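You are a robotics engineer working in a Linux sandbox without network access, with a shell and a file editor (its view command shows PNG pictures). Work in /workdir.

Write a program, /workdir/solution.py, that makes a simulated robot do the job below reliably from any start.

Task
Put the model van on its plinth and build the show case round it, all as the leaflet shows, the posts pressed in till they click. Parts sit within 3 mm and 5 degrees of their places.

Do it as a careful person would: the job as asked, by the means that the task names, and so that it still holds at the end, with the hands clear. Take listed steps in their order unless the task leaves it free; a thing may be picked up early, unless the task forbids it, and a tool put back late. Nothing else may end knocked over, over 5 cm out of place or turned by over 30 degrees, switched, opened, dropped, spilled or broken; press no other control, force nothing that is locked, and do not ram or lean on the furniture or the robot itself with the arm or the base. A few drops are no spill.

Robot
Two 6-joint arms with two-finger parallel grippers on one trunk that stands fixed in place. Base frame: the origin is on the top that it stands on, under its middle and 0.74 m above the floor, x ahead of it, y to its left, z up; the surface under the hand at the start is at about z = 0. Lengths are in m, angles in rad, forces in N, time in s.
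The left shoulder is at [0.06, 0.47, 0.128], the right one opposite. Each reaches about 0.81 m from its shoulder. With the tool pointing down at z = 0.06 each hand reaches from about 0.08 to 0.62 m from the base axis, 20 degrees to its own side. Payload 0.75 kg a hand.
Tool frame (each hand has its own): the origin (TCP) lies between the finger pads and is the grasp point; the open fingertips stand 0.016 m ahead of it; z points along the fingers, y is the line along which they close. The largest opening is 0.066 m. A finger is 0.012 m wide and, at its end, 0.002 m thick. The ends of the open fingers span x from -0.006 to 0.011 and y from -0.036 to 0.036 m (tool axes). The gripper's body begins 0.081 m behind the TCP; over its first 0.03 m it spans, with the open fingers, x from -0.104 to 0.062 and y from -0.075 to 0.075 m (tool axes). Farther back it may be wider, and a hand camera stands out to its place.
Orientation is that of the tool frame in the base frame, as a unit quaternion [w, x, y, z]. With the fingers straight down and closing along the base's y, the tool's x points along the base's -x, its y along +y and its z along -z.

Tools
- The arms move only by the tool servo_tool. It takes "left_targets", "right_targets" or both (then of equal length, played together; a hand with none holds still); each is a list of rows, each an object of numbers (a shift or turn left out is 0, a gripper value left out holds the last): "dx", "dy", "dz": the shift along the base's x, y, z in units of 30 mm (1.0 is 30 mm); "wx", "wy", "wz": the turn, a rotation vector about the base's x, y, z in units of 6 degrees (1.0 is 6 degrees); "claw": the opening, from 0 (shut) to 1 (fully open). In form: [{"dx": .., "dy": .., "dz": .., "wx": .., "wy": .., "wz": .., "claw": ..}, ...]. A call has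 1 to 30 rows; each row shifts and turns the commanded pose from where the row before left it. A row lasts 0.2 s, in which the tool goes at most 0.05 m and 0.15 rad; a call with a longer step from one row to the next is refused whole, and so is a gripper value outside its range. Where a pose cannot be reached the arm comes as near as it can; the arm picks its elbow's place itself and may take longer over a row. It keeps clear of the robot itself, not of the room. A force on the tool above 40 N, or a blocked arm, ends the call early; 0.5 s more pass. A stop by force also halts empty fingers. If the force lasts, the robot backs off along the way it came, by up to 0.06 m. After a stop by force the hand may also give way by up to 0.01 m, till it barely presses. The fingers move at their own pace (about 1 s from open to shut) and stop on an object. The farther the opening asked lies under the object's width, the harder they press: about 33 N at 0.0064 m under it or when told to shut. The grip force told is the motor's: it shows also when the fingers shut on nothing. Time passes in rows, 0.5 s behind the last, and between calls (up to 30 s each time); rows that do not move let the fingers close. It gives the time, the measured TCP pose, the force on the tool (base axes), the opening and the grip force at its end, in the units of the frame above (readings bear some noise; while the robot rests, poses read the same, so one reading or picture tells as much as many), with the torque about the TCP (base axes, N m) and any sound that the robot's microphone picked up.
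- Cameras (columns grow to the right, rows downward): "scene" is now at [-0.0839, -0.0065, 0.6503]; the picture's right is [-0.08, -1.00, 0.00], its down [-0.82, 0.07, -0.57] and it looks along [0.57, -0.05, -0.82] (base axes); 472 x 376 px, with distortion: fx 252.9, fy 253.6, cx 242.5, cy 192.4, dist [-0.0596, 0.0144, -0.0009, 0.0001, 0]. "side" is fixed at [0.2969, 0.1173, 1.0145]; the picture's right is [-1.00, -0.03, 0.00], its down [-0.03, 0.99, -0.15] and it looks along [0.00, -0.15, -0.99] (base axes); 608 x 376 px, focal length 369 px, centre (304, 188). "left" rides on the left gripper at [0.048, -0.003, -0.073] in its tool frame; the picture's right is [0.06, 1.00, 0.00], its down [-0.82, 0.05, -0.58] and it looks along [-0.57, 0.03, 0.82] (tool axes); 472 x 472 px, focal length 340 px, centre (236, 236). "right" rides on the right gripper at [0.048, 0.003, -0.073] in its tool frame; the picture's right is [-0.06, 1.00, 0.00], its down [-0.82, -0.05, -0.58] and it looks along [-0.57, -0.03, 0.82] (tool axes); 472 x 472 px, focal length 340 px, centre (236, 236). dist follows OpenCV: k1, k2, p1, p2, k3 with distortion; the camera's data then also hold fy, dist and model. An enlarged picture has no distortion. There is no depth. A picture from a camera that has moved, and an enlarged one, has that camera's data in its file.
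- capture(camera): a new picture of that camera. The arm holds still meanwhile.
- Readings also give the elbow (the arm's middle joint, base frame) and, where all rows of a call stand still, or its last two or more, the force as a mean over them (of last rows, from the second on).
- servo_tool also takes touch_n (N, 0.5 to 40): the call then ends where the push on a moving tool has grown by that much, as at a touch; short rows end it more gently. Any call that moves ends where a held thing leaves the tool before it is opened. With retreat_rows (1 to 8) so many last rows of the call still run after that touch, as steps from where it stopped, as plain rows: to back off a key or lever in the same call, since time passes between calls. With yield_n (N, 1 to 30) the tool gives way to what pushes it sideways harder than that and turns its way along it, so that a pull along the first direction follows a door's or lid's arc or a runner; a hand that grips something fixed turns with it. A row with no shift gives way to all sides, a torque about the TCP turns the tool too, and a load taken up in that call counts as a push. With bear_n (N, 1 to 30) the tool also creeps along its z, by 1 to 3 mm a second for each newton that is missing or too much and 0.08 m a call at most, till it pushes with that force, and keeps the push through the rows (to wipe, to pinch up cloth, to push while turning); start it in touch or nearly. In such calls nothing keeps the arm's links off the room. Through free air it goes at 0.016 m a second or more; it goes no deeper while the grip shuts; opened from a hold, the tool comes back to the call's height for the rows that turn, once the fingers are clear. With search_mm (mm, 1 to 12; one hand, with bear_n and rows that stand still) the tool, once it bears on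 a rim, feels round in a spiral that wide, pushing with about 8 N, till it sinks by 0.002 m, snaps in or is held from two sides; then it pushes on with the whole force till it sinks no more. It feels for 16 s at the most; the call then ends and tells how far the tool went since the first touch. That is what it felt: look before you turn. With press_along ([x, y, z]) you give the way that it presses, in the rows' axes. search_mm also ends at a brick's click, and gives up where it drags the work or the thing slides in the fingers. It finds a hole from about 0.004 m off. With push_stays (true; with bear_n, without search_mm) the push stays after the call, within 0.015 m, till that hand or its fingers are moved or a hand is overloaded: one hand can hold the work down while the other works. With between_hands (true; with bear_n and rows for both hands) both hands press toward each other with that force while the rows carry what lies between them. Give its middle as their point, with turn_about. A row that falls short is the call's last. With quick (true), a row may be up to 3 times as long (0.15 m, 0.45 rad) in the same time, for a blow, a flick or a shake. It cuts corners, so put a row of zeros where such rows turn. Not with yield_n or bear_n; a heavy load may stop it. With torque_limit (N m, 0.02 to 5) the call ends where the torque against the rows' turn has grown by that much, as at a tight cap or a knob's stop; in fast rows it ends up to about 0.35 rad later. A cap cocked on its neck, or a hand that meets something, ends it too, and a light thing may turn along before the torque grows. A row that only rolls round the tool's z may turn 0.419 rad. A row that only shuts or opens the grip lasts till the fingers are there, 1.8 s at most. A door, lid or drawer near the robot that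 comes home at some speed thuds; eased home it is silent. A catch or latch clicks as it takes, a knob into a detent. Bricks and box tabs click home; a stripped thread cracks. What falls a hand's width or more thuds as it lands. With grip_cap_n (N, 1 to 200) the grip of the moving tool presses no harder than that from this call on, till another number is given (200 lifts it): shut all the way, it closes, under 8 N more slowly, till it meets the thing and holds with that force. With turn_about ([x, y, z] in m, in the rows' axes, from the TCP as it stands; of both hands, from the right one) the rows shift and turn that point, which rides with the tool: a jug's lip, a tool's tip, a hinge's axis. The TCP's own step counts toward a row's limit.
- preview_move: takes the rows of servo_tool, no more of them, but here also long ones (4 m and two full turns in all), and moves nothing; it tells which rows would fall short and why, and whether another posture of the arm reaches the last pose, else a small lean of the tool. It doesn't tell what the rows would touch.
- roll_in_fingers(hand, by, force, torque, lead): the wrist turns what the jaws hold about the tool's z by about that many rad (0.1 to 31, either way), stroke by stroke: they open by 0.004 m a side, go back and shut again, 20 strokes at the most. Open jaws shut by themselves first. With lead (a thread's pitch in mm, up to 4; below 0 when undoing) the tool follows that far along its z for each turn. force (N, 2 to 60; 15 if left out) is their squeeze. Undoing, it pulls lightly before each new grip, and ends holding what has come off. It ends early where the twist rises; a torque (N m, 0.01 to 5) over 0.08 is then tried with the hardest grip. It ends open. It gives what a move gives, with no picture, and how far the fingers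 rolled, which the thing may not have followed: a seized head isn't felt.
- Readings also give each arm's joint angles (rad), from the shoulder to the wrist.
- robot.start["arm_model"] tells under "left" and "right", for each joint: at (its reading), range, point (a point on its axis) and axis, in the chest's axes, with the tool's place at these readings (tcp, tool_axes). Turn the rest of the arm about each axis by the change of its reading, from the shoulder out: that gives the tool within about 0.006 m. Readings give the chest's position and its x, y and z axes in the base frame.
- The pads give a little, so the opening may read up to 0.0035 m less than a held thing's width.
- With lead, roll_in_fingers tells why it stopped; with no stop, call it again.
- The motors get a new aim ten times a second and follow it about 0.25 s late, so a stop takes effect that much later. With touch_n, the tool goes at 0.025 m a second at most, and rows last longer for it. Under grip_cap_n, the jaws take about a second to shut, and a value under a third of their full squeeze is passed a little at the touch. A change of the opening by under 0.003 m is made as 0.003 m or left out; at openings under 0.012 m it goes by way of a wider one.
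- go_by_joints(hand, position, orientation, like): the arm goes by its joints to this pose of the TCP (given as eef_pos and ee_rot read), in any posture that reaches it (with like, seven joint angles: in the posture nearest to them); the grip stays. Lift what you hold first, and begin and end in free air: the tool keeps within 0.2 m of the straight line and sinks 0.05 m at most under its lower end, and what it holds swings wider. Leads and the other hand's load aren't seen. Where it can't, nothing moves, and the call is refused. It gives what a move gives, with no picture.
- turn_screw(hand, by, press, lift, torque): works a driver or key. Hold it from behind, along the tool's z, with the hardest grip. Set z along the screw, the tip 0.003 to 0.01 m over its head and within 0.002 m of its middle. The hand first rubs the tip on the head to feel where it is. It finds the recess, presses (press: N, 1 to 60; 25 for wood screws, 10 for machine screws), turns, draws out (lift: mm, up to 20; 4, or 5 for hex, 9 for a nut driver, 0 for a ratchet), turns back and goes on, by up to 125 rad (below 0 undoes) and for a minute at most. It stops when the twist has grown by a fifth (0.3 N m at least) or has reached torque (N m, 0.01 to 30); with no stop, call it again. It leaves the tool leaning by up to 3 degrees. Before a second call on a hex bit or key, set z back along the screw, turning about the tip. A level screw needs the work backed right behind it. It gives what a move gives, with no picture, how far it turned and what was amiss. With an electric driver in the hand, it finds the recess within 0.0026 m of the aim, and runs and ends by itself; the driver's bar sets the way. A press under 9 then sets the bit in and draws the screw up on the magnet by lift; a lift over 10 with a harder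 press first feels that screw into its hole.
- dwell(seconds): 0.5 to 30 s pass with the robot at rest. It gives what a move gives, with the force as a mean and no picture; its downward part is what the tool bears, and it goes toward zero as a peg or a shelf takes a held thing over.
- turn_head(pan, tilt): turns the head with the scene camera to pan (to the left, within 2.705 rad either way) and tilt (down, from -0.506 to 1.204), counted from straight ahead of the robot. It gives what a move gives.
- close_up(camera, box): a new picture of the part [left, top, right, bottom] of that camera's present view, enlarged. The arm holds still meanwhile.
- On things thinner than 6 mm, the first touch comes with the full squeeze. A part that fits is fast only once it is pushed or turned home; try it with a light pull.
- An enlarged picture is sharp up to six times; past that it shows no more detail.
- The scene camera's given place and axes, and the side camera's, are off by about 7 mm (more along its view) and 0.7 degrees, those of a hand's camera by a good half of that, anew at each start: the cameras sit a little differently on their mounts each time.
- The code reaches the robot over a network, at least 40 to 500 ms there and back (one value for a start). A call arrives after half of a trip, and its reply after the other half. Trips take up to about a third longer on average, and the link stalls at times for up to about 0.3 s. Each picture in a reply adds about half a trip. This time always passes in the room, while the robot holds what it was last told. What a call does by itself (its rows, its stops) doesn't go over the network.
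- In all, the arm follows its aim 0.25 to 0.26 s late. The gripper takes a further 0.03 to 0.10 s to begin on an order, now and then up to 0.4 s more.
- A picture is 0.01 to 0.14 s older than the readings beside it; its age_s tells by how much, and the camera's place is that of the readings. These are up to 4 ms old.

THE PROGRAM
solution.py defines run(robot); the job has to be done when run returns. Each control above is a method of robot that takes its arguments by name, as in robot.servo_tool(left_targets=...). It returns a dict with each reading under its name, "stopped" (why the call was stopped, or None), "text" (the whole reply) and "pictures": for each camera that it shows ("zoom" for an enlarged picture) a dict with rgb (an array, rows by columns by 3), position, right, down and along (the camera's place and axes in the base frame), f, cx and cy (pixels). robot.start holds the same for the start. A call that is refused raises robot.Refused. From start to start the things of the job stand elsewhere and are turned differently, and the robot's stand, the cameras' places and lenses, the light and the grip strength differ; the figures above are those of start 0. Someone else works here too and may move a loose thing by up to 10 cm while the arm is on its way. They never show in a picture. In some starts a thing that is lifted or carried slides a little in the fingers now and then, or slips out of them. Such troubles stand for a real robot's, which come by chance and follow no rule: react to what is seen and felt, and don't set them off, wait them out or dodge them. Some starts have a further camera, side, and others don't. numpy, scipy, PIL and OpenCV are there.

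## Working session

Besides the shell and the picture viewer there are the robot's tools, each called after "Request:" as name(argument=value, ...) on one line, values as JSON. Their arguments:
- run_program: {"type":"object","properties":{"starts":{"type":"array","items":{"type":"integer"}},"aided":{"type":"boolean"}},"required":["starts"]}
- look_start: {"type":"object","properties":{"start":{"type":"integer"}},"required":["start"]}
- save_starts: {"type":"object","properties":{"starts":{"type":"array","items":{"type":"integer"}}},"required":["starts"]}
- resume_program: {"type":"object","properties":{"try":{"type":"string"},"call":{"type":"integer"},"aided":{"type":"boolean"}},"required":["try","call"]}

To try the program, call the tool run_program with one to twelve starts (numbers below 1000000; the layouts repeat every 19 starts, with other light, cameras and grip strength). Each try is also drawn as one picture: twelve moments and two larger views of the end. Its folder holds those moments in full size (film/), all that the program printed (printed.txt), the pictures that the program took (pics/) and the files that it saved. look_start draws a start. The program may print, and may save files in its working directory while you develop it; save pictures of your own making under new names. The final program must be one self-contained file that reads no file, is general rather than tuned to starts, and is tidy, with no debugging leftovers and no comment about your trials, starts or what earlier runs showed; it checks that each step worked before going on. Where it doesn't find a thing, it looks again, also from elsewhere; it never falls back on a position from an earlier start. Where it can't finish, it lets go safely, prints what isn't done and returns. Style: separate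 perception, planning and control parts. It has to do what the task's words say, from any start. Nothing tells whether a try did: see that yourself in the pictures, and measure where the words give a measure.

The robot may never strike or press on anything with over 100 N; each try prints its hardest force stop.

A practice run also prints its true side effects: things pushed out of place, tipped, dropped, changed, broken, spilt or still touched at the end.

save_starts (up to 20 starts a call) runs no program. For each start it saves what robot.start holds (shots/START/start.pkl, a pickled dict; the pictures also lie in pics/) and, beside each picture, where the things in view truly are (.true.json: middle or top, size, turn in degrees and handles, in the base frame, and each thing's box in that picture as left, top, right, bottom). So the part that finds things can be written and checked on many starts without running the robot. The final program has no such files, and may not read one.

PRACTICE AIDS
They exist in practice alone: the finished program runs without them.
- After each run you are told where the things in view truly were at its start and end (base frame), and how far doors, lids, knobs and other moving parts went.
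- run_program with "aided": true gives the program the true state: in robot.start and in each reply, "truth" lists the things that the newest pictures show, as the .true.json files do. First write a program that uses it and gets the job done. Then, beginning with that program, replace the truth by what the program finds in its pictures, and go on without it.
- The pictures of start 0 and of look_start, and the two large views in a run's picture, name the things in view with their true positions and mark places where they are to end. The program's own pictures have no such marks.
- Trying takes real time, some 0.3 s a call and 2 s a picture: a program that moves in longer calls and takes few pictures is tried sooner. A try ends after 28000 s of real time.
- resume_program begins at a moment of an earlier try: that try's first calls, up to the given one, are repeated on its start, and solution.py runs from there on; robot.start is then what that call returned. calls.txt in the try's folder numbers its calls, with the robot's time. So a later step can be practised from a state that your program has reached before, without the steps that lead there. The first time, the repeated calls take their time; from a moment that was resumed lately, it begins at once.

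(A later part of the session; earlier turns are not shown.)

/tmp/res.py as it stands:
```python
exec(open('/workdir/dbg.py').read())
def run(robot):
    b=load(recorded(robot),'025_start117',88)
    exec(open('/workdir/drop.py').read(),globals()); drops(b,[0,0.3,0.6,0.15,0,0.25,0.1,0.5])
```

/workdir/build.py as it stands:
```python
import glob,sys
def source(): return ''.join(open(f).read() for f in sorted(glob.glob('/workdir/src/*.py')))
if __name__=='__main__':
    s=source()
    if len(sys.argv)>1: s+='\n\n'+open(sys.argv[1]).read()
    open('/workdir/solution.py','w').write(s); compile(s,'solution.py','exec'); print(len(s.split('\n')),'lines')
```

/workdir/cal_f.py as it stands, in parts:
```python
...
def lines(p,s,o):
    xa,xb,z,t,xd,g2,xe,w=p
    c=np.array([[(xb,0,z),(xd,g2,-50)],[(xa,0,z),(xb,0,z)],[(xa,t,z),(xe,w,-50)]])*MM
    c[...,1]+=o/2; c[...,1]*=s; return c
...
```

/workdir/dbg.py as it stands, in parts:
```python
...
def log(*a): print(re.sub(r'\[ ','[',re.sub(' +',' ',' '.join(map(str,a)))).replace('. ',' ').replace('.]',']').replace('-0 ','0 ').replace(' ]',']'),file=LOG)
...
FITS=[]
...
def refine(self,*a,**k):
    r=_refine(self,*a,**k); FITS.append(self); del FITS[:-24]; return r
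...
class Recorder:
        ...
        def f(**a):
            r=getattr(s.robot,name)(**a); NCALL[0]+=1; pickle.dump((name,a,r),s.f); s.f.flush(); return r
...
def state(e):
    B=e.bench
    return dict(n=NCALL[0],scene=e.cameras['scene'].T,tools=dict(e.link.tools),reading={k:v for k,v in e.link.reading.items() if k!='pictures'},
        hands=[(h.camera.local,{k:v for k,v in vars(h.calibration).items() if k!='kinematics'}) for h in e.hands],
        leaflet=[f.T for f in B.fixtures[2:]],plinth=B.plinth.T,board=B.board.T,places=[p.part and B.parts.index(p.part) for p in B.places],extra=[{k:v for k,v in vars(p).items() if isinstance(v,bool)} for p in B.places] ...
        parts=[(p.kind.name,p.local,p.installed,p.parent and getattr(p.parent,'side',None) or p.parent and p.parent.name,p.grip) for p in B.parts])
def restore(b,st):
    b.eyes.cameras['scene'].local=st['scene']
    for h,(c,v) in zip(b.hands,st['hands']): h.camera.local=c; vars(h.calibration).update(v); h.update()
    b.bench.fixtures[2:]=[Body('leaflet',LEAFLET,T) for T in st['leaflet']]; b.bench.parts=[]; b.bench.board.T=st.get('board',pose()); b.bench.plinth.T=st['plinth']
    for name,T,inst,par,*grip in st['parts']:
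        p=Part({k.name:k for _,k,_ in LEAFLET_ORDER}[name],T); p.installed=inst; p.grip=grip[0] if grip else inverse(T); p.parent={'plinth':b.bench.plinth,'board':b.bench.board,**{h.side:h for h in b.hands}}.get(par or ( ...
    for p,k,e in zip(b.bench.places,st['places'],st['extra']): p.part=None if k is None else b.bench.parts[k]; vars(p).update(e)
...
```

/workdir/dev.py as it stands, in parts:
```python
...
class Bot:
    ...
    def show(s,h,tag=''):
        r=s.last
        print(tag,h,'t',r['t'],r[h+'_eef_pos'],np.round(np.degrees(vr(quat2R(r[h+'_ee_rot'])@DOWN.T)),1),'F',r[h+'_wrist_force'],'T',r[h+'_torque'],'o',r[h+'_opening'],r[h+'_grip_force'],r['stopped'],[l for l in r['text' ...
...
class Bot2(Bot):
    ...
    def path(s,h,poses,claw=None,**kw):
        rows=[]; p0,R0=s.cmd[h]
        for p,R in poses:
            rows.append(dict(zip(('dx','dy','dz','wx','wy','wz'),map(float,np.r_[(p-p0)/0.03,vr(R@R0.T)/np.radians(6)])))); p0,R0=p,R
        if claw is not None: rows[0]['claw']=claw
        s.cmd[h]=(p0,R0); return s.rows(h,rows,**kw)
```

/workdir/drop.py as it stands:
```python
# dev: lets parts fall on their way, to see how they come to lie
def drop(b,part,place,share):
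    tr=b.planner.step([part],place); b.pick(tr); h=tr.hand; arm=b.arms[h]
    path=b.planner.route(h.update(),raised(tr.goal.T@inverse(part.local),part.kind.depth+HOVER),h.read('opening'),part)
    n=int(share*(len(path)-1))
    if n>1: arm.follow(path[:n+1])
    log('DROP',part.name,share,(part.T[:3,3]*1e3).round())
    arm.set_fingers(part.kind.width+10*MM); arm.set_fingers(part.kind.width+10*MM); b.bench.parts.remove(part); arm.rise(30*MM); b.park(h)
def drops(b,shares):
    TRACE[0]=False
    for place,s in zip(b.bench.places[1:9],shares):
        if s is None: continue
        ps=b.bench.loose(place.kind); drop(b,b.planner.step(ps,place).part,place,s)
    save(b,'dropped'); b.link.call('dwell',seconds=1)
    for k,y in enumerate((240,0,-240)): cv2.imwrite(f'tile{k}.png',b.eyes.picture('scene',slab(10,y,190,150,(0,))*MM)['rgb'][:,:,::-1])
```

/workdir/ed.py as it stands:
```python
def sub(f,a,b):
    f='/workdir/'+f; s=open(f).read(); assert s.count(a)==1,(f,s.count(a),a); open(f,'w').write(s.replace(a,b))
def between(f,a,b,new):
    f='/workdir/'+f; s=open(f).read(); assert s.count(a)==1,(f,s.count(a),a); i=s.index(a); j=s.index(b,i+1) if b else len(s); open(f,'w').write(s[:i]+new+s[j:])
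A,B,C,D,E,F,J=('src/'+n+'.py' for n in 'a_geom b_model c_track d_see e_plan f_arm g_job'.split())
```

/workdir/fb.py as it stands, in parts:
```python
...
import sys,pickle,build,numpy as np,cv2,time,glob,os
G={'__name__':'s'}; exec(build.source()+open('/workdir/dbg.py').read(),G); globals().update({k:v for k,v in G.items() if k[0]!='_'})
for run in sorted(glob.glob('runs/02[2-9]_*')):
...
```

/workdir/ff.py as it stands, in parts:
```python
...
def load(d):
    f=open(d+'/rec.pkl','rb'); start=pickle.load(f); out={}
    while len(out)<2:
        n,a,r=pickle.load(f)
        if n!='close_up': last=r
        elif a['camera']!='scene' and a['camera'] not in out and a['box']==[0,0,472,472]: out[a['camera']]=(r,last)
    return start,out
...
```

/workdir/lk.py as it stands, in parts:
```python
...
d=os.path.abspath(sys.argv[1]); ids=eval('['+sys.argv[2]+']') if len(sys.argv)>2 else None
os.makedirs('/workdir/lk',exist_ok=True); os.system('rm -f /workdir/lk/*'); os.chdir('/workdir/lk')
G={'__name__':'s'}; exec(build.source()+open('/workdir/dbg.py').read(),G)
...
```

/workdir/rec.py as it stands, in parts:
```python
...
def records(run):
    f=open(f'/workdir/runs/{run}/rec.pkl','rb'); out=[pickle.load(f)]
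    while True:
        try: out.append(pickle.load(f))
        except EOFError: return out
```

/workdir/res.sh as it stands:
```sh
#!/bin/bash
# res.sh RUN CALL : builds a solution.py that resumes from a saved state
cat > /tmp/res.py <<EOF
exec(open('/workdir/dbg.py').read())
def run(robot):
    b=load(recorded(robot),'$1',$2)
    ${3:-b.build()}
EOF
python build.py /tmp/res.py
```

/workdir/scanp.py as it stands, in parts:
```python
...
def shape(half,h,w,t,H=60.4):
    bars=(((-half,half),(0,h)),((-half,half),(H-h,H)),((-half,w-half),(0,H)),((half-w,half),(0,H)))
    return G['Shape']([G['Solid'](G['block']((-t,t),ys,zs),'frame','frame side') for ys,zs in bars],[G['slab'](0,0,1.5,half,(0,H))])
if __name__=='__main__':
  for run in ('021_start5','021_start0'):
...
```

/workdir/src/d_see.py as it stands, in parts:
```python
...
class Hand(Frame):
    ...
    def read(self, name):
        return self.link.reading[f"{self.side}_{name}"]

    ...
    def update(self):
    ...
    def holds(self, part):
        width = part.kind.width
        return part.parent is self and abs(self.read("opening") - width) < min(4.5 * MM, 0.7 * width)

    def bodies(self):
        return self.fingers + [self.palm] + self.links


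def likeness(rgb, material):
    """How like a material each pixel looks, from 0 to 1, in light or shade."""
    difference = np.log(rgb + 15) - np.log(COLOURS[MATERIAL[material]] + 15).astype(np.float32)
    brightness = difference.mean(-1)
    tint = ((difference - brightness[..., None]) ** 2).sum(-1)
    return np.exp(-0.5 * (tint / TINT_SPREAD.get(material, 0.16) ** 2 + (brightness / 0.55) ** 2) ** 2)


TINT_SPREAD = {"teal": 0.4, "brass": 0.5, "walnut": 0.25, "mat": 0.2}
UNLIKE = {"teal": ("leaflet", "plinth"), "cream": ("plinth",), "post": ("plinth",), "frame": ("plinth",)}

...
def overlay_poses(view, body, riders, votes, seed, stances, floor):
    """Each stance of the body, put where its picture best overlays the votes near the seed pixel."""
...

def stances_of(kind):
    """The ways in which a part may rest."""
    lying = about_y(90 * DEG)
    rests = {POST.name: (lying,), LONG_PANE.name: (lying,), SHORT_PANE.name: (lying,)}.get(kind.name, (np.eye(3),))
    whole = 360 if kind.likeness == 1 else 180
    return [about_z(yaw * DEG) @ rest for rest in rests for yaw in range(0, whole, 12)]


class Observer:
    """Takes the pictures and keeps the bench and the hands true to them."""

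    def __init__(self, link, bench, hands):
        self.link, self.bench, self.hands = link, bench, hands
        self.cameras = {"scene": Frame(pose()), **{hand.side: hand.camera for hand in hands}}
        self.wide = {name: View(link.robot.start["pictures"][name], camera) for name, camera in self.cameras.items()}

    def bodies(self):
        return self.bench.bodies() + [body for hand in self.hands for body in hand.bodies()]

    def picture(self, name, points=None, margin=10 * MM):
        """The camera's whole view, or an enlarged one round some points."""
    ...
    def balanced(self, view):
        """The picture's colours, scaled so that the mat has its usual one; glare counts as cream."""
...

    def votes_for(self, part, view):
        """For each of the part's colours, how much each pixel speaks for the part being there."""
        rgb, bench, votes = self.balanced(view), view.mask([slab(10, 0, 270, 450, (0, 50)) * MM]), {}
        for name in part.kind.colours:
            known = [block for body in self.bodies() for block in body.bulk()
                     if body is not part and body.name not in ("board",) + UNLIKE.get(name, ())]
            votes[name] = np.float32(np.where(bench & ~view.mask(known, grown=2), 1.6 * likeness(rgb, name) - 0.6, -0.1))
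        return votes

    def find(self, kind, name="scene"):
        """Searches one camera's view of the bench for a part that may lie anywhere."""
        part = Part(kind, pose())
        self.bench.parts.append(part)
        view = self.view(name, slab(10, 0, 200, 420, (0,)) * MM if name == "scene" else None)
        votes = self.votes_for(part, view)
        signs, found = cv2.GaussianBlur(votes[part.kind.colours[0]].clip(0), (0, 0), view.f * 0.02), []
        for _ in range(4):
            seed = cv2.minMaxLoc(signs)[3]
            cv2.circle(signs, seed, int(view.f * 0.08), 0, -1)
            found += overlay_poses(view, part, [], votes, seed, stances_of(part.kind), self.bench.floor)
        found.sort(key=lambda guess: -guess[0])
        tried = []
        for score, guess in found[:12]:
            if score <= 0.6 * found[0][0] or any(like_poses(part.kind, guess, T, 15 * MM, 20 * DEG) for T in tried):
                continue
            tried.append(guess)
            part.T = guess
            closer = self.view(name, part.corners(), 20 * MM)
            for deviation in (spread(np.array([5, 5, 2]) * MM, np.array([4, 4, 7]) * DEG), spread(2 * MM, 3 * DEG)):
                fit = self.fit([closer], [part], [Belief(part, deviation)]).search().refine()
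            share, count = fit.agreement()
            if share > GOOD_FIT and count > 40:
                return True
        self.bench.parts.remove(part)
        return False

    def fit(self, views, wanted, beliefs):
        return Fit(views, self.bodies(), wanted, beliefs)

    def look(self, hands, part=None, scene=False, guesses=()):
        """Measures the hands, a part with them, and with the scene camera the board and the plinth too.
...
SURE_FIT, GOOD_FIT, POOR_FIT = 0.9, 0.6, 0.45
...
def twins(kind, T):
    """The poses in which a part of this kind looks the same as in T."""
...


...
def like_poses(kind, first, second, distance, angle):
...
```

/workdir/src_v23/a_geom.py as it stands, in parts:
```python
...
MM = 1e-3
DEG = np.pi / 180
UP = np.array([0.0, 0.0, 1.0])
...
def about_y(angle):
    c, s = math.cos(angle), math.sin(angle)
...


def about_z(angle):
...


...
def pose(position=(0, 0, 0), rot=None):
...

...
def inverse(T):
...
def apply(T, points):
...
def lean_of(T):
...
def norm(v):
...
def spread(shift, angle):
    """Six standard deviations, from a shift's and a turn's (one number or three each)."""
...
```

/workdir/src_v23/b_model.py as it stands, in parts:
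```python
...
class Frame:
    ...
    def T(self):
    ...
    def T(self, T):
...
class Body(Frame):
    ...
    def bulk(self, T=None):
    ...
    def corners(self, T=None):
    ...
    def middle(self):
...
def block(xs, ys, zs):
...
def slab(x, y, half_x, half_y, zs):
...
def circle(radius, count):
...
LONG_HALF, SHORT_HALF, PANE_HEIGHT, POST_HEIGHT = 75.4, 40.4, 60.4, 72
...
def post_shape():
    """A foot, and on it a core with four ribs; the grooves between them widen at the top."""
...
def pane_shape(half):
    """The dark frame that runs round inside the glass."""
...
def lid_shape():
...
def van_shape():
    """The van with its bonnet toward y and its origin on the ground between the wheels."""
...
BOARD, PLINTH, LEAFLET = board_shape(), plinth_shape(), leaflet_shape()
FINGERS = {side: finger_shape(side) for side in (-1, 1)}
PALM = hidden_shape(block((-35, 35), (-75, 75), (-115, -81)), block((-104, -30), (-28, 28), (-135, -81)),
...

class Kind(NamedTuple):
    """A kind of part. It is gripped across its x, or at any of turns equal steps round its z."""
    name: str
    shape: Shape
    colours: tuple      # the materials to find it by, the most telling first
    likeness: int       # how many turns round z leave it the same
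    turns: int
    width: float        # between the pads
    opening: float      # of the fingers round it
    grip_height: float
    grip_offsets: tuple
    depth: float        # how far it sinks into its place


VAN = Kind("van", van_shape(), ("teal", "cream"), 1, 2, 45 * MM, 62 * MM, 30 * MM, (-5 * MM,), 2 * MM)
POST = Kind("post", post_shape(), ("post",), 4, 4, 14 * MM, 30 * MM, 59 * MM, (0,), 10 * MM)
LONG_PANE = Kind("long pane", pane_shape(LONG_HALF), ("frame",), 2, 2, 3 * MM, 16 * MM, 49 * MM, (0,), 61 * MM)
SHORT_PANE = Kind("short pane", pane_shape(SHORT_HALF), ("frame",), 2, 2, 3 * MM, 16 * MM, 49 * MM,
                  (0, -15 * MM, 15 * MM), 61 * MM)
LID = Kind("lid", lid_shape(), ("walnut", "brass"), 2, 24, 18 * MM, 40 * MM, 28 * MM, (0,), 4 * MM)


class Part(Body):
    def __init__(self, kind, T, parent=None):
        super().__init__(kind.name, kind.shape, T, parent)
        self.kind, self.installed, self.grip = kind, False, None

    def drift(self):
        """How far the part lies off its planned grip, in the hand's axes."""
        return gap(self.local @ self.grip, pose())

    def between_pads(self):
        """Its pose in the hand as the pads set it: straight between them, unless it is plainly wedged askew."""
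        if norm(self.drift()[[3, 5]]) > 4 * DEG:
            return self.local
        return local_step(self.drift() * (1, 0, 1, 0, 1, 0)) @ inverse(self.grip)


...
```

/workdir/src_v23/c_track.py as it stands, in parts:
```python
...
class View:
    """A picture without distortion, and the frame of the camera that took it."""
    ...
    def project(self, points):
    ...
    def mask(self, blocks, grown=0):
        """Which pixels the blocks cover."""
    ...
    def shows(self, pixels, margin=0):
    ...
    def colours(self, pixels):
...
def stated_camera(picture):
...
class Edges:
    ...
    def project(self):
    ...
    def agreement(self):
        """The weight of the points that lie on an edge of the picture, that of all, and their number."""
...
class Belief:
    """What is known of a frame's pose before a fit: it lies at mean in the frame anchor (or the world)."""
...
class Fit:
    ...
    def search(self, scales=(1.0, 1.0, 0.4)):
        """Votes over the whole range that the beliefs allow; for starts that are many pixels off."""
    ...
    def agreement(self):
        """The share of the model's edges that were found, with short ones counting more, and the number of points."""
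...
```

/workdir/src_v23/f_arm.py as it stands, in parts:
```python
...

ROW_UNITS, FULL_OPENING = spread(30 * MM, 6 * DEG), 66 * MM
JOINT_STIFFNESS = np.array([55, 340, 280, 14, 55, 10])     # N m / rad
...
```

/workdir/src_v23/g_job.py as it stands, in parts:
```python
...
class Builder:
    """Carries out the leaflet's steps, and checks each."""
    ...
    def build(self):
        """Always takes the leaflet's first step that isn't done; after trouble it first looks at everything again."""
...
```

View /workdir/pics/a.png

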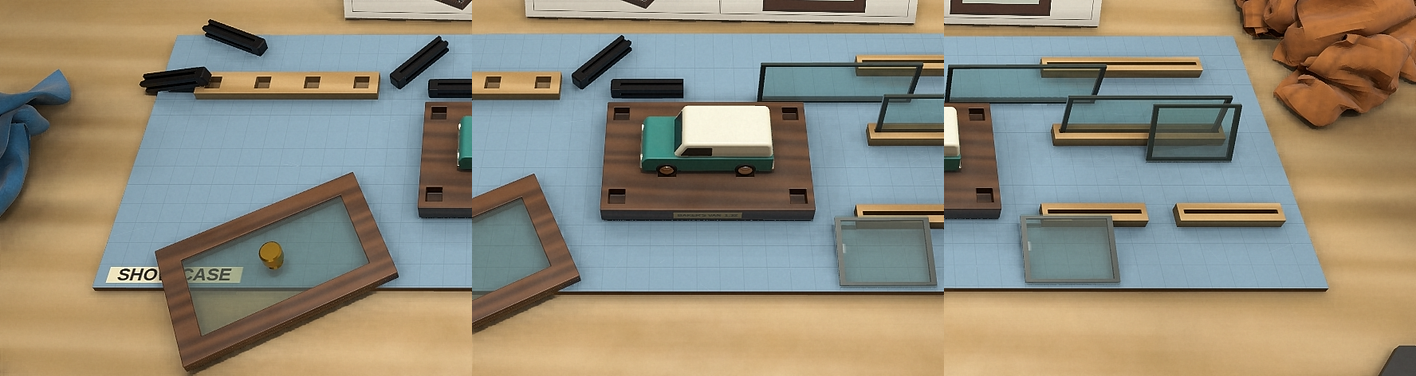

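```bash
cd /workdir && tail -2 runs/026_start117/calls.txt | cut -c1-150; grep saved runs/026_start117/o.txt; cat >> drop.py <<'EOF'
def mosaic(b):
    """every camera's whole view at five times the size"""
    b.eyes.look(b.hands); out={}
    for name,wide in b.eyes.wide.items():
        W,H=wide.size; big=np.zeros((H*5,W*5,3),np.float32); cnt=np.zeros((H*5,W*5,1),np.float32); w,h=W//5+4,H//5+4
        for i in range(5):
            for j in range(5):
                if name=='scene' and j in(0,4): continue
                x,y=round(i*(W-w)/4),round(j*(H-h)/4); p=b.link.picture(name,(x,y,x+w,y+h)); v=View(p,None)
                R=stated_camera(p)[:3,:3]
                if not cnt.any(): R0=R; first=p
                K=np.array([[v.f,0,v.centre[0]],[0,v.f,v.centre[1]],[0,0,1]]); K0=np.array([[wide.f*5,0,(wide.centre[0]+.5)*5-.5],[0,wide.f*5,(wide.centre[1]+.5)*5-.5],[0,0,1]])
                M=K0@np.linalg.inv(K); m=cv2.warpPerspective(np.ones(v.rgb.shape[:2],np.float32),M,(W*5,H*5))>0.999
                big[m]=cv2.warpPerspective(v.rgb,M,(W*5,H*5),flags=cv2.INTER_CUBIC)[m]; cnt[m]=1
        out[name]=(big.clip(0,255).astype(np.uint8),{k:v for k,v in first.items() if k!='rgb'})
    pickle.dump((state(b.eyes),out),open('mosaic.pkl','wb'))
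EOF
./res.sh 026_start117 $(grep saved runs/026_start117/o.txt | awk '{print $NF}') "exec(open('/workdir/drop.py').read(),globals()); mosaic(b)"; for r in 025_start116 025_start112; do grep saved runs/$r/o.txt | sed -n 2p; done
```

```text
350 394.4 s close_up
351 394.5 s close_up
== saved dropped at call 347
1819 lines
== saved done at call 84
== saved done at call 91
```

Request:
resume_program(try="026_start117", call=347)

```text
start 117: the program ran to its end; ended at 410 s after 69 calls; force stops 0; side effects: none; picture: runs/027_start117/film.png
truly, at the start (base frame, m): model van middle [0.464, -0.083, 0.032], turned -92.0 degrees; long pane middle [0.368, -0.256, 0.04], turned -90.0 degrees; short pane middle [0.28, -0.198, 0.04], turned -90.0 degrees; long pane middle [0.453, -0.256, 0.04], turned -90.0 degrees; short pane middle [0.28, -0.32, 0.04], turned -90.0 degrees; case lid middle [0.232, 0.194, 0.023], turned -64.0 degrees; corner post middle [0.428, 0.291, 0.045], turned -90.0 degrees; corner post middle [0.428, 0.241, 0.045], turned -90.0 degrees; corner post middle [0.428, 0.191, 0.045], turned -90.0 degrees; corner post middle [0.428, 0.141, 0.045], turned -90.0 degrees; model plinth middle [0.338, -0.02, 0.018], turned -90.0 degrees; case board middle [0.358, -0.02, 0.011], turned -90.0 degrees; case leaflet middle [0.62, -0.04, 0.133], turned -91.0 degrees; polishing cloth middle [0.315, 0.507, 0.019], its own corners [[0.46, 0.467, 0.001], [0.338, 0.456, 0.001], [0.221, 0.608, 0.018], [0.314, 0.469, 0.042]], 23% lying open; orange t-shirt middle [0.531, -0.502, 0.044], its own corners (two of the hem, then the upper outer ends) [[0.523, -0.408, 0.003], [0.549, -0.512, 0.002], [0.402, -0.421, 0.012], [0.59, -0.433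, 0.001]], the middle of its top edge [0.499, -0.612, 0.005], 12% lying open
truly, at the end (base frame, m): model van middle [0.338, -0.02, 0.049], turned -90.0 degrees; long pane middle [0.33, -0.258, 0.016], turned -90.0 degrees; short pane middle [0.248, -0.179, 0.017], turned -98.0 degrees; long pane middle [0.409, -0.149, 0.02], turned -108.0 degrees; short pane middle [0.371, -0.302, 0.024], turned -54.0 degrees; case lid middle [0.231, 0.194, 0.023], turned -64.0 degrees; corner post middle [0.429, 0.329, 0.021], turned 90.0 degrees; corner post middle [0.369, 0.225, 0.015], turned 79.0 degrees; corner post middle [0.361, 0.133, 0.015], turned -40.0 degrees; corner post middle [0.453, 0.059, 0.015], turned 131.0 degrees; polishing cloth middle [0.315, 0.507, 0.019], its own corners [[0.46, 0.467, 0.001], [0.338, 0.456, 0.001], [0.221, 0.608, 0.018], [0.314, 0.469, 0.042]], 23% lying open; orange t-shirt middle [0.531, -0.502, 0.044], its own corners (two of the hem, then the upper outer ends) [[0.523, -0.408, 0.003], [0.549, -0.512, 0.002], [0.402, -0.421, 0.012], [0.59, -0.433, 0.001]], the middle of its top edge [0.499, -0.612, 0.005], 12% lying open; model plinth middle [0.337, -0.02, 0.018], turned -90.0 degrees
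```

```bash
cd /workdir && ./res.sh 025_start116 84 "exec(open('/workdir/drop.py').read(),globals()); drops(b,[0.8,0.05,0.45,0.2,0.07,0.6,0.35,0.15]); mosaic(b)"
```

```text
1819 lines
```

Request:
resume_program(try="025_start116", call=84)

```text
start 116: the program ran to its end; ended at 423 s after 339 calls; force stops 0; side effects: none; picture: runs/028_start116/film.png
truly, at the start (base frame, m): model van middle [0.45, -0.109, 0.032], turned -89.0 degrees; long pane middle [0.368, -0.306, 0.04], turned -90.0 degrees; short pane middle [0.28, -0.248, 0.04], turned -90.0 degrees; long pane middle [0.453, -0.306, 0.04], turned -90.0 degrees; short pane middle [0.28, -0.37, 0.04], turned -90.0 degrees; case lid middle [0.31, 0.225, 0.023], turned 59.0 degrees; corner post middle [0.428, 0.241, 0.045], turned -90.0 degrees; corner post middle [0.428, 0.191, 0.045], turned -90.0 degrees; corner post middle [0.428, 0.141, 0.045], turned -90.0 degrees; corner post middle [0.428, 0.091, 0.045], turned -90.0 degrees; model plinth middle [0.338, -0.07, 0.018], turned -90.0 degrees; case board middle [0.358, -0.07, 0.011], turned -90.0 degrees; case leaflet middle [0.634, -0.09, 0.133], turned -90.0 degrees; orange t-shirt middle [0.531, -0.551, 0.044], its own corners (two of the hem, then the upper outer ends) [[0.523, -0.458, 0.003], [0.549, -0.562, 0.002], [0.402, -0.471, 0.012], [0.59, -0.483, 0.001]], the middle of its top edge [0.499, -0.662, 0.005], 12% lying open; polishing cloth middle [0.315, 0.457, 0.019], its own corners [[0.46, 0.417, 0.001], [0.338, 0.406, 0.001], [0.221, 0.558, 0.018], [0.314, 0.42, 0.042]], 23% lying open
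truly, at the end (base frame, m): model van middle [0.338, -0.07, 0.049], turned -90.0 degrees; long pane middle [0.368, -0.305, 0.04], turned -90.0 degrees; short pane middle [0.261, -0.079, 0.024], turned -10.0 degrees; long pane middle [0.453, -0.308, 0.046], turned -90.0 degrees; short pane middle [0.327, -0.294, 0.039], turned -118.0 degrees; case lid middle [0.31, 0.225, 0.023], turned 59.0 degrees; corner post middle [0.422, 0.256, 0.026], turned 93.0 degrees; corner post middle [0.368, 0.105, 0.029], turned -24.0 degrees; corner post middle [0.376, 0.109, 0.015], turned -34.0 degrees; corner post middle [0.426, -0.047, 0.015], turned 75.0 degrees; polishing cloth middle [0.315, 0.457, 0.019], its own corners [[0.46, 0.417, 0.001], [0.338, 0.406, 0.001], [0.221, 0.558, 0.018], [0.314, 0.42, 0.042]], 23% lying open; orange t-shirt middle [0.531, -0.551, 0.044], its own corners (two of the hem, then the upper outer ends) [[0.523, -0.458, 0.003], [0.549, -0.562, 0.002], [0.402, -0.471, 0.012], [0.59, -0.483, 0.001]], the middle of its top edge [0.499, -0.662, 0.005], 12% lying open
```

```bash
cd /workdir && ./res.sh 025_start112 91 "exec(open('/workdir/drop.py').read(),globals()); drops(b,[0.1,0.9,0.35,0.03,0.35,0.03,0.8,0.7]); mosaic(b)"
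```

```text
1819 lines
```

Request:
resume_program(try="025_start112", call=91)

```text
start 112: the program ran to its end; ended at 517 s after 330 calls; force stops 0; side effects: none; picture: runs/029_start112/film.png
truly, at the start (base frame, m): model van middle [0.462, -0.038, 0.032], turned 63.0 degrees; long pane middle [0.368, -0.256, 0.04], turned -90.0 degrees; short pane middle [0.28, -0.198, 0.04], turned -90.0 degrees; long pane middle [0.453, -0.256, 0.04], turned -90.0 degrees; short pane middle [0.28, -0.32, 0.04], turned -90.0 degrees; case lid middle [0.26, 0.244, 0.023], turned 38.0 degrees; corner post middle [0.428, 0.291, 0.045], turned -90.0 degrees; corner post middle [0.428, 0.241, 0.045], turned -90.0 degrees; corner post middle [0.428, 0.191, 0.045], turned -90.0 degrees; corner post middle [0.428, 0.141, 0.045], turned -90.0 degrees; model plinth middle [0.338, -0.02, 0.018], turned -90.0 degrees; case board middle [0.358, -0.02, 0.011], turned -90.0 degrees; case leaflet middle [0.631, 0.009, 0.133], turned -91.0 degrees; orange t-shirt middle [0.531, -0.502, 0.044], its own corners (two of the hem, then the upper outer ends) [[0.523, -0.408, 0.003], [0.549, -0.512, 0.002], [0.402, -0.421, 0.012], [0.59, -0.433, 0.001]], the middle of its top edge [0.499, -0.612, 0.005], 12% lying open; polishing cloth middle [0.315, 0.507, 0.019], its own corners [[0.46, 0.467, 0.001], [0.338, 0.456, 0.001], [0.221, 0.608, 0.018], [0.314, 0.469, 0.042]], 23% lying open
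truly, at the end (base frame, m): model van middle [0.458, -0.068, 0.032], turned 90.0 degrees; long pane middle [0.424, -0.175, 0.027], turned -88.0 degrees; short pane middle [0.28, -0.199, 0.04], turned -90.0 degrees; long pane middle [0.388, -0.094, 0.03], turned -89.0 degrees; short pane middle [0.332, -0.145, 0.017], turned -178.0 degrees; case lid middle [0.26, 0.244, 0.023], turned 38.0 degrees; corner post middle [0.396, 0.31, 0.022], turned -134.0 degrees; corner post middle [0.458, 0.18, 0.022], turned 180.0 degrees; corner post middle [0.427, 0.191, 0.045], turned -90.0 degrees; corner post middle [0.31, -0.084, 0.064], turned -89.0 degrees; polishing cloth middle [0.315, 0.507, 0.019], its own corners [[0.46, 0.467, 0.001], [0.338, 0.456, 0.001], [0.221, 0.608, 0.018], [0.314, 0.469, 0.042]], 23% lying open; orange t-shirt middle [0.531, -0.502, 0.044], its own corners (two of the hem, then the upper outer ends) [[0.523, -0.408, 0.003], [0.549, -0.512, 0.002], [0.402, -0.421, 0.012], [0.59, -0.433, 0.001]], the middle of its top edge [0.499, -0.612, 0.005], 12% lying open; model plinth middle [0.338, -0.02, 0.018], turned -90.0 degrees; case board middle [0.358, -0.02, 0.011], turned -90.0 degrees
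```

```bash
cd /workdir && python -c "
import cv2,numpy as np,pickle
r=[]
for d in('027_start117','028_start116','029_start112'):
    st,m=pickle.load(open(f'runs/{d}/mosaic.pkl','rb')); r.append(m['scene'][0][620:1230,480:1900,::-1])
cv2.imwrite('pics/a.png',cv2.resize(np.vstack(r),None,fx=.75,fy=.75,interpolation=cv2.INTER_AREA))"
```

```text
(no output)
```

View /workdir/pics/a.png

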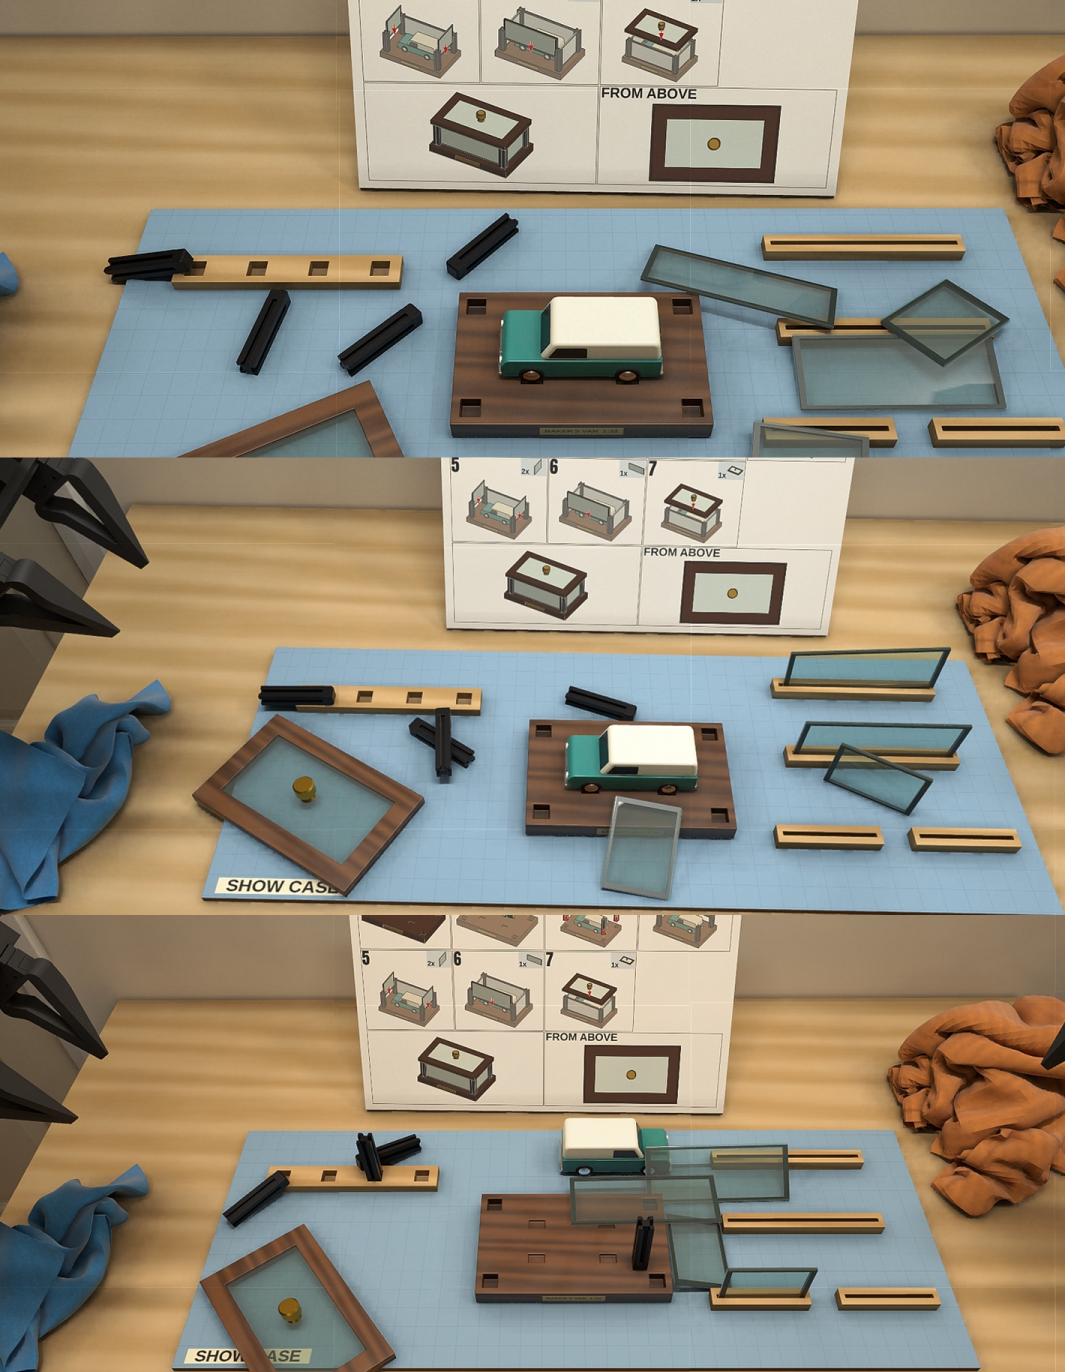

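```bash
cd /workdir && cat > e9.py <<'EOF'
from ed import *
between(B,'class Kind(NamedTuple)','class Part(Body)','''class Kind(NamedTuple):
    """A kind of part. It is gripped across its x, or at any of turns equal steps round its z."""
    name: str
    shape: Shape
    colours: tuple      # the materials to find it by, the most telling first
    leans: tuple        # how it may come to rest after a fall, in degrees about its y
    likeness: int       # how many turns round z leave it the same
    turns: int
    width: float        # between the pads
    slack: float        # how much wider the fingers open for it
    grip_height: float
    grip_offsets: tuple
    depth: float        # how far it sinks into its place

    def width_in(self, grip):
        """A fallen part may also be gripped across its height."""
        return np.ptp(self.shape.bulk[..., 2]) if abs(grip[2, 1]) > 0.7 else self.width

    def opening(self, grip):
        return min(self.width_in(grip) + self.slack, FULL_OPENING)


VAN = Kind("van", van_shape(), ("teal", "cream"), leans=(90, -90), likeness=1, turns=2, width=45 * MM, slack=17 * MM,
           grip_height=30 * MM, grip_offsets=(-5 * MM,), depth=2 * MM)
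POST = Kind("post", post_shape(), ("post",), leans=(90,), likeness=4, turns=4, width=14 * MM, slack=16 * MM,
            grip_height=59 * MM, grip_offsets=(0,), depth=10 * MM)
LONG_PANE = Kind("long pane", pane_shape(LONG_HALF), ("frame", "frame side"), leans=(30, 60, 90), likeness=2, turns=2,
                 width=3 * MM, slack=13 * MM, grip_height=49 * MM, grip_offsets=(0,), depth=61 * MM)
SHORT_PANE = LONG_PANE._replace(name="short pane", shape=pane_shape(SHORT_HALF), grip_offsets=(0, -15 * MM, 15 * MM))
LID = Kind("lid", lid_shape(), ("walnut", "brass"), leans=(), likeness=2, turns=24, width=18 * MM, slack=22 * MM,
           grip_height=28 * MM, grip_offsets=(0,), depth=4 * MM)


''')
sub(B,'''FINGERS = {side''','''FULL_OPENING = 66 * MM
FINGERS = {side''')
sub(F,'''ROW_UNITS, FULL_OPENING = spread(30 * MM, 6 * DEG), 66 * MM''','''ROW_UNITS = spread(30 * MM, 6 * DEG)''')
sub(D,'''        width = part.kind.width
''','''        width = part.kind.width_in(part.grip)
''')
between(D,'def stances_of(kind)','class Observer','''def stances_of(kind, leans):
    return [about_z(yaw * DEG) @ about_y(lean * DEG) for lean in leans
            for yaw in range(0, 360 // (kind.likeness if lean == 0 else min(kind.likeness, 1 + (lean == 90))), 12)]


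def darkness(view):
    """How much darker each pixel is than its surroundings, from 0 to 1; things up to a post's width show."""
    scale = view.f / norm(view.camera.T[:3, 3])
    grey = np.log(cv2.GaussianBlur(view.rgb.mean(2), (0, 0), 0.7) + 15)
    depth = cv2.morphologyEx(grey, cv2.MORPH_BLACKHAT, np.ones((int(15 * MM * scale) * 2 + 1,) * 2))
    return np.clip((depth - 0.15) / 0.3, 0, 1)


def grooves_at(views, T):
    """How plainly the views show grooves at the place of a post's foot, which has none."""
    marks = 0.0
    for view, face in itertools.product(views, twins(POST, T)):
        eye = apply(inverse(face), view.camera.T[:3, 3])
        pixels = view.project(apply(face, block((6.9,), np.linspace(-5, 5, 11), np.linspace(2, 9, 8)) * MM))
        if eye[0] > 0.4 * norm(eye) and view.shows(pixels).all():
            marks += np.log(view.colours(pixels).reshape(11, -1).mean(1) + 5).std()
    return marks


''')
between(D,'    def votes_for(self','    def fit(self','''    def votes_for(self, part, view):
        """For each of the part's colours, how much each pixel speaks for the part being there."""
        rgb, bench, votes = self.balanced(view), view.mask([slab(10, 0, 270, 450, (0, 50)) * MM]), {}
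        for name in part.kind.colours:
            known = [block for body in self.bodies() for block in body.bulk()[int(body is self.bench.board):]
                     if body is not part and body.name not in UNLIKE.get(name, ())]
            cue = darkness(view) if name in DARK else likeness(rgb, name)
            votes[name] = np.float32(np.where(bench & ~view.mask(known, grown=2), 1.6 * cue - 0.6, -0.1))
            if name in DARK:
                votes[name] = cv2.GaussianBlur(votes[name], (0, 0), 3 * MM * view.f / norm(view.camera.T[:3, 3]))
        return votes

    def guesses(self, part, view, leans):
        """Unlike poses in which the part overlays its colours in the view, the best first."""
        votes, found, chosen = self.votes_for(part, view), [], []
        size = np.ptp(part.shape.bulk, axis=(0, 1)).max() * view.f / norm(view.camera.T[:3, 3])
        signs = cv2.GaussianBlur(votes[part.kind.colours[0]].clip(0), (0, 0), size / 6)
        for _ in range(5):
            seed = cv2.minMaxLoc(signs)[3]
            cv2.circle(signs, seed, int(size / 2), 0, -1)
            found += overlay_poses(view, part, [], votes, seed, stances_of(part.kind, leans), self.bench.floor)
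        found.sort(key=lambda guess: -guess[0])
        for score, guess in found:
            if score > 0.4 * found[0][0] and not any(like_poses(part.kind, guess, T, 20 * MM, 25 * DEG) for T in chosen):
                chosen.append(guess)
        return chosen[:10]

    def find(self, kind, name="scene", fallen=False):
        """Searches one camera's view of the bench for a part that may lie anywhere; a fallen one in any stance."""
        part = Part(kind, pose())
        self.bench.parts.append(part)
        view = self.view(name, slab(10, 0, 200, 420, (0,)) * MM if name == "scene" else None)
        best = (GOOD_FIT, None, None)
        for part.T in self.guesses(part, view, (0,) + kind.leans * fallen):
            views = [self.view(each, part.corners(), 25 * MM) for each, wide in self.wide.items()
                     if each == name or (fallen and wide.shows(wide.project(part.middle())))]
            lean = 12 if fallen else 4
            for deviation in (spread(np.array([5, 5, lean / 2]) * MM, np.array([lean, lean, 7]) * DEG),
                              spread(2 * MM, 3 * DEG)):
                fit = self.fit(views, [part], [Belief(part, deviation)]).search().refine()
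            share, count = fit.agreement()
            if share > best[0] and count > 40:
                best = share, part.T, views
                if share > SURE_FIT or not fallen:
                    break
        if best[1] is None:
            self.bench.parts.remove(part)
            return False
        _, part.T, views = best
        over = part.T @ pose(2 * part.shape.middle * UP, about_y(np.pi))
        if kind is POST and grooves_at(views, over) < grooves_at(views, part.T):
            part.T = over
        return True

''')
sub(D,'''UNLIKE = {"teal": ("leaflet", "plinth"), "cream": ("plinth",), "post": ("plinth",), "frame": ("plinth",)}''','''DARK = ("post", "frame", "frame side")
UNLIKE = {"teal": ("board", "leaflet", "plinth"), "cream": ("board", "plinth"), "walnut": ("board",),
          "brass": ("board",), "post": ("plinth",)}''')
EOF
python e9.py; cat > fd.py <<'EOF'
"""find fallen parts in recorded mosaics"""
import sys,os,pickle,build,numpy as np,cv2,time
os.makedirs('/workdir/lk',exist_ok=True); os.system('rm -f /workdir/lk/*'); os.chdir('/workdir/lk')
G={'__name__':'s'}; exec(build.source()+open('/workdir/dbg.py').read(),G); globals().update({k:v for k,v in G.items() if k[0]!='_'})
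TRUTH={'027_start117':(-20,{'long pane':[(330,-258,16),(409,-149,20)],'short pane':[(248,-179,17),(371,-302,24)],'post':[(429,329,21),(369,225,15),(361,133,15),(453,59,15)]}),
'028_start116':(-70,{'long pane':[(368,-305,40),(453,-308,46)],'short pane':[(261,-79,24),(327,-294,39)],'post':[(422,256,26),(368,105,29),(376,109,15),(426,-47,15)]}),
'029_start112':(-20,{'long pane':[(424,-175,27),(388,-94,30)],'short pane':[(280,-199,40),(332,-145,17)],'post':[(396,310,22),(458,180,22),(427,191,45),(310,-84,64)]})}
def setup(run):
    st,mos=pickle.load(open(f'/workdir/runs/{run}/mosaic.pkl','rb')); start=pickle.load(open(f'/workdir/runs/{run}/rec.pkl','rb'))
    class R:
        Refused=KeyError
        def dwell(s,seconds): return dict(b.link.reading)
        def close_up(s,camera,box):
            big,meta=mos[camera]; w=b.eyes.wide[camera]; l,t,r,u=box; W,H=w.size; k=W/(r-l)
            crop=big[5*t:5*u,5*l:5*r]; rgb=cv2.resize(crop,(W,round((u-t)*k)),interpolation=cv2.INTER_AREA if k<5 else cv2.INTER_CUBIC)
            return {'pictures':{'zoom':dict(meta,rgb=rgb,f=w.f*k,cx=(w.centre[0]+.5-l)*k,cy=(w.centre[1]+.5-t)*k)},'text':''}
    R.start=start; b=Builder(R()); b.link.reading=st['reading']; b.link.tools=st['tools']; restore(b,st); return b
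if __name__=='__main__':
  G['log']=lambda *a:0
  for run,(y0,truth) in TRUTH.items():
    b=setup(run)
    for kind in(POST,LONG_PANE,SHORT_PANE):
        for _ in truth[kind.name]:
            t=time.time(); ok=b.eyes.find(kind,fallen=True); A=[f.agreement() for f in FITS]
            if not ok: print(run,kind.name,'NOT FOUND',['%.2f'%a[0] for a in A[1::2]]); break
            p=b.bench.parts[-1]; e=min((p.middle()*1e3+(338,y0,0)-x for x in truth[kind.name]),key=norm)
            print(run,kind.name,(p.middle()*1e3+(338,y0,0)).round(),'err',e.round(1),'lean %.0f'%(lean_of(p.T)/DEG),'z',p.T[:3,2].round(1),' '.join('%.2f'%a[0] for a in A[1::2]),'%.0fs'%(time.time()-t))
    v=b.eyes.view('scene',slab(10,0,170,390,(0,))*MM); im=cv2.resize(v.rgb[:,:,::-1],None,fx=3,fy=3,interpolation=cv2.INTER_CUBIC).clip(0,255).astype(np.uint8)
    for p in b.bench.parts[2:]:
        for a,c in (v.project(apply(p.T,p.shape.lines))*3+1).round().astype(int): cv2.line(im,a,c,(0,255,0))
        cv2.circle(im,(v.project(p.T[:3,3])*3+1).round().astype(int),4,(0,0,255),-1)
    cv2.imwrite(run+'.png',im[300:900])
EOF
python fd.py
```

```text
027_start117 post [369. 225.  15.] err [-0.5 -0.3  0.3] lean 90 z [-1.   0.2  0. ] 0.73 0.87 0.73 0.80 0.68 0.50 0.24 4s
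027_start117 post [361. 133.  15.] err [ 0.3 -0.1  0.4] lean 90 z [-0.7  0.7  0. ] 0.73 0.73 0.68 0.53 0.44 0.24 3s
027_start117 post [454.  59.  16.] err [ 1.  -0.2  0.5] lean 90 z [ 0.7 -0.7  0. ] 0.74 0.42 0.52 0.27 0.51 0.41 0.43 3s
027_start117 post NOT FOUND ['0.51', '0.44', '0.46', '0.21', '0.49', '0.43', '0.54', '0.42', '0.38', '0.37']
027_start117 long pane NOT FOUND ['0.36', '0.33', '0.32', '0.40', '0.38', '0.43', '0.29', '0.35', '0.38', '0.37']
027_start117 short pane NOT FOUND ['0.55', '0.41', '0.39', '0.38', '0.41', '0.42', '0.41', '0.41', '0.39', '0.45']
028_start116 post [368. 104.  29.] err [ 0.  -0.6 -0.2] lean 90 z [-1.  -0.1  0. ] 0.53 0.84 0.44 0.37 0.53 0.86 0.43 0.55 0.41 0.35 5s
028_start116 post [423. 256.  25.] err [ 1.4  0.3 -0.7] lean 91 z [-0.  1. -0.] 0.84 0.43 0.39 0.87 0.33 0.44 0.54 3s
028_start116 post [427. -48.  14.] err [ 0.9 -1.  -0.5] lean 89 z [0.3 0.9 0. ] 0.84 0.35 0.40 0.51 0.34 0.29 0.51 0.45 3s
028_start116 post NOT FOUND ['0.41', '0.45', '0.47', '0.47', '0.44', '0.40', '0.42', '0.41', '0.43', '0.40']
028_start116 long pane NOT FOUND ['0.20', '0.39', '0.30', '0.28', '0.35', '0.32', '0.40', '0.32', '0.30', '0.31']
028_start116 short pane NOT FOUND ['0.39', '0.35', '0.44', '0.37', '0.39', '0.40', '0.38', '0.41', '0.38', '0.38']
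029_start112 post [396. 310.  21.] err [ 0.1  0.1 -0.9] lean 100 z [-0.7  0.7 -0.2] 0.66 0.48 0.91 2s
029_start112 post [311. -84.  64.] err [ 0.8 -0.1 -0.2] lean 1 z [ 0. -0.  1.] 0.62 0.45 0.82 0.40 0.43 0.31 0.53 0.36 0.44 0.31 6s
029_start112 post [459. 180.  21.] err [ 0.8 -0.4 -0.7] lean 99 z [ 0.6 -0.8 -0.2] 0.63 0.30 0.76 0.45 0.45 0.28 0.52 3s
029_start112 post NOT FOUND ['0.42', '0.37', '0.33', '0.53', '0.49', '0.45', '0.29', '0.45', '0.39', '0.46']
029_start112 long pane NOT FOUND ['0.28', '0.29', '0.44', '0.38', '0.32', '0.29', '0.50', '0.19', '0.29', '0.21']
029_start112 short pane NOT FOUND ['0.35', '0.31', '0.44', '0.37', '0.37', '0.42', '0.36', '0.41', '0.40', '0.37']
```

```bash
cd /workdir && cat > /tmp/v.py <<'EOF'
import sys; sys.path.insert(0,'/workdir')
from fd import *
rows=[]
for run in('027_start117','028_start116'):
    b=setup(run); p=Part(LONG_PANE,pose()); b.bench.parts.append(p); v=b.eyes.view('scene',slab(10,0,200,420,(0,))*MM)
    vt=b.eyes.votes_for(p,v)['frame']; im=cv2.resize(v.rgb[:,:,::-1],None,fx=2,fy=2).astype(np.uint8)
    for k,T in enumerate(b.eyes.guesses(p,v,(0,30,60,90))[:5]):
        for a,c in (v.project(apply(T,p.shape.lines[::3]))*2+1).round().astype(int): cv2.line(im,a,c,[(0,255,0),(0,0,255),(255,0,0),(0,255,255),(255,255,0)][k])
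    rows+=[im[200:560],cv2.resize(np.repeat(((vt+.6)*150).astype(np.uint8)[...,None],3,2),None,fx=2,fy=2)[200:560]]
cv2.imwrite('/workdir/pics/a.png',np.vstack(rows))
EOF
python /tmp/v.py
```

```text
(no output)
```

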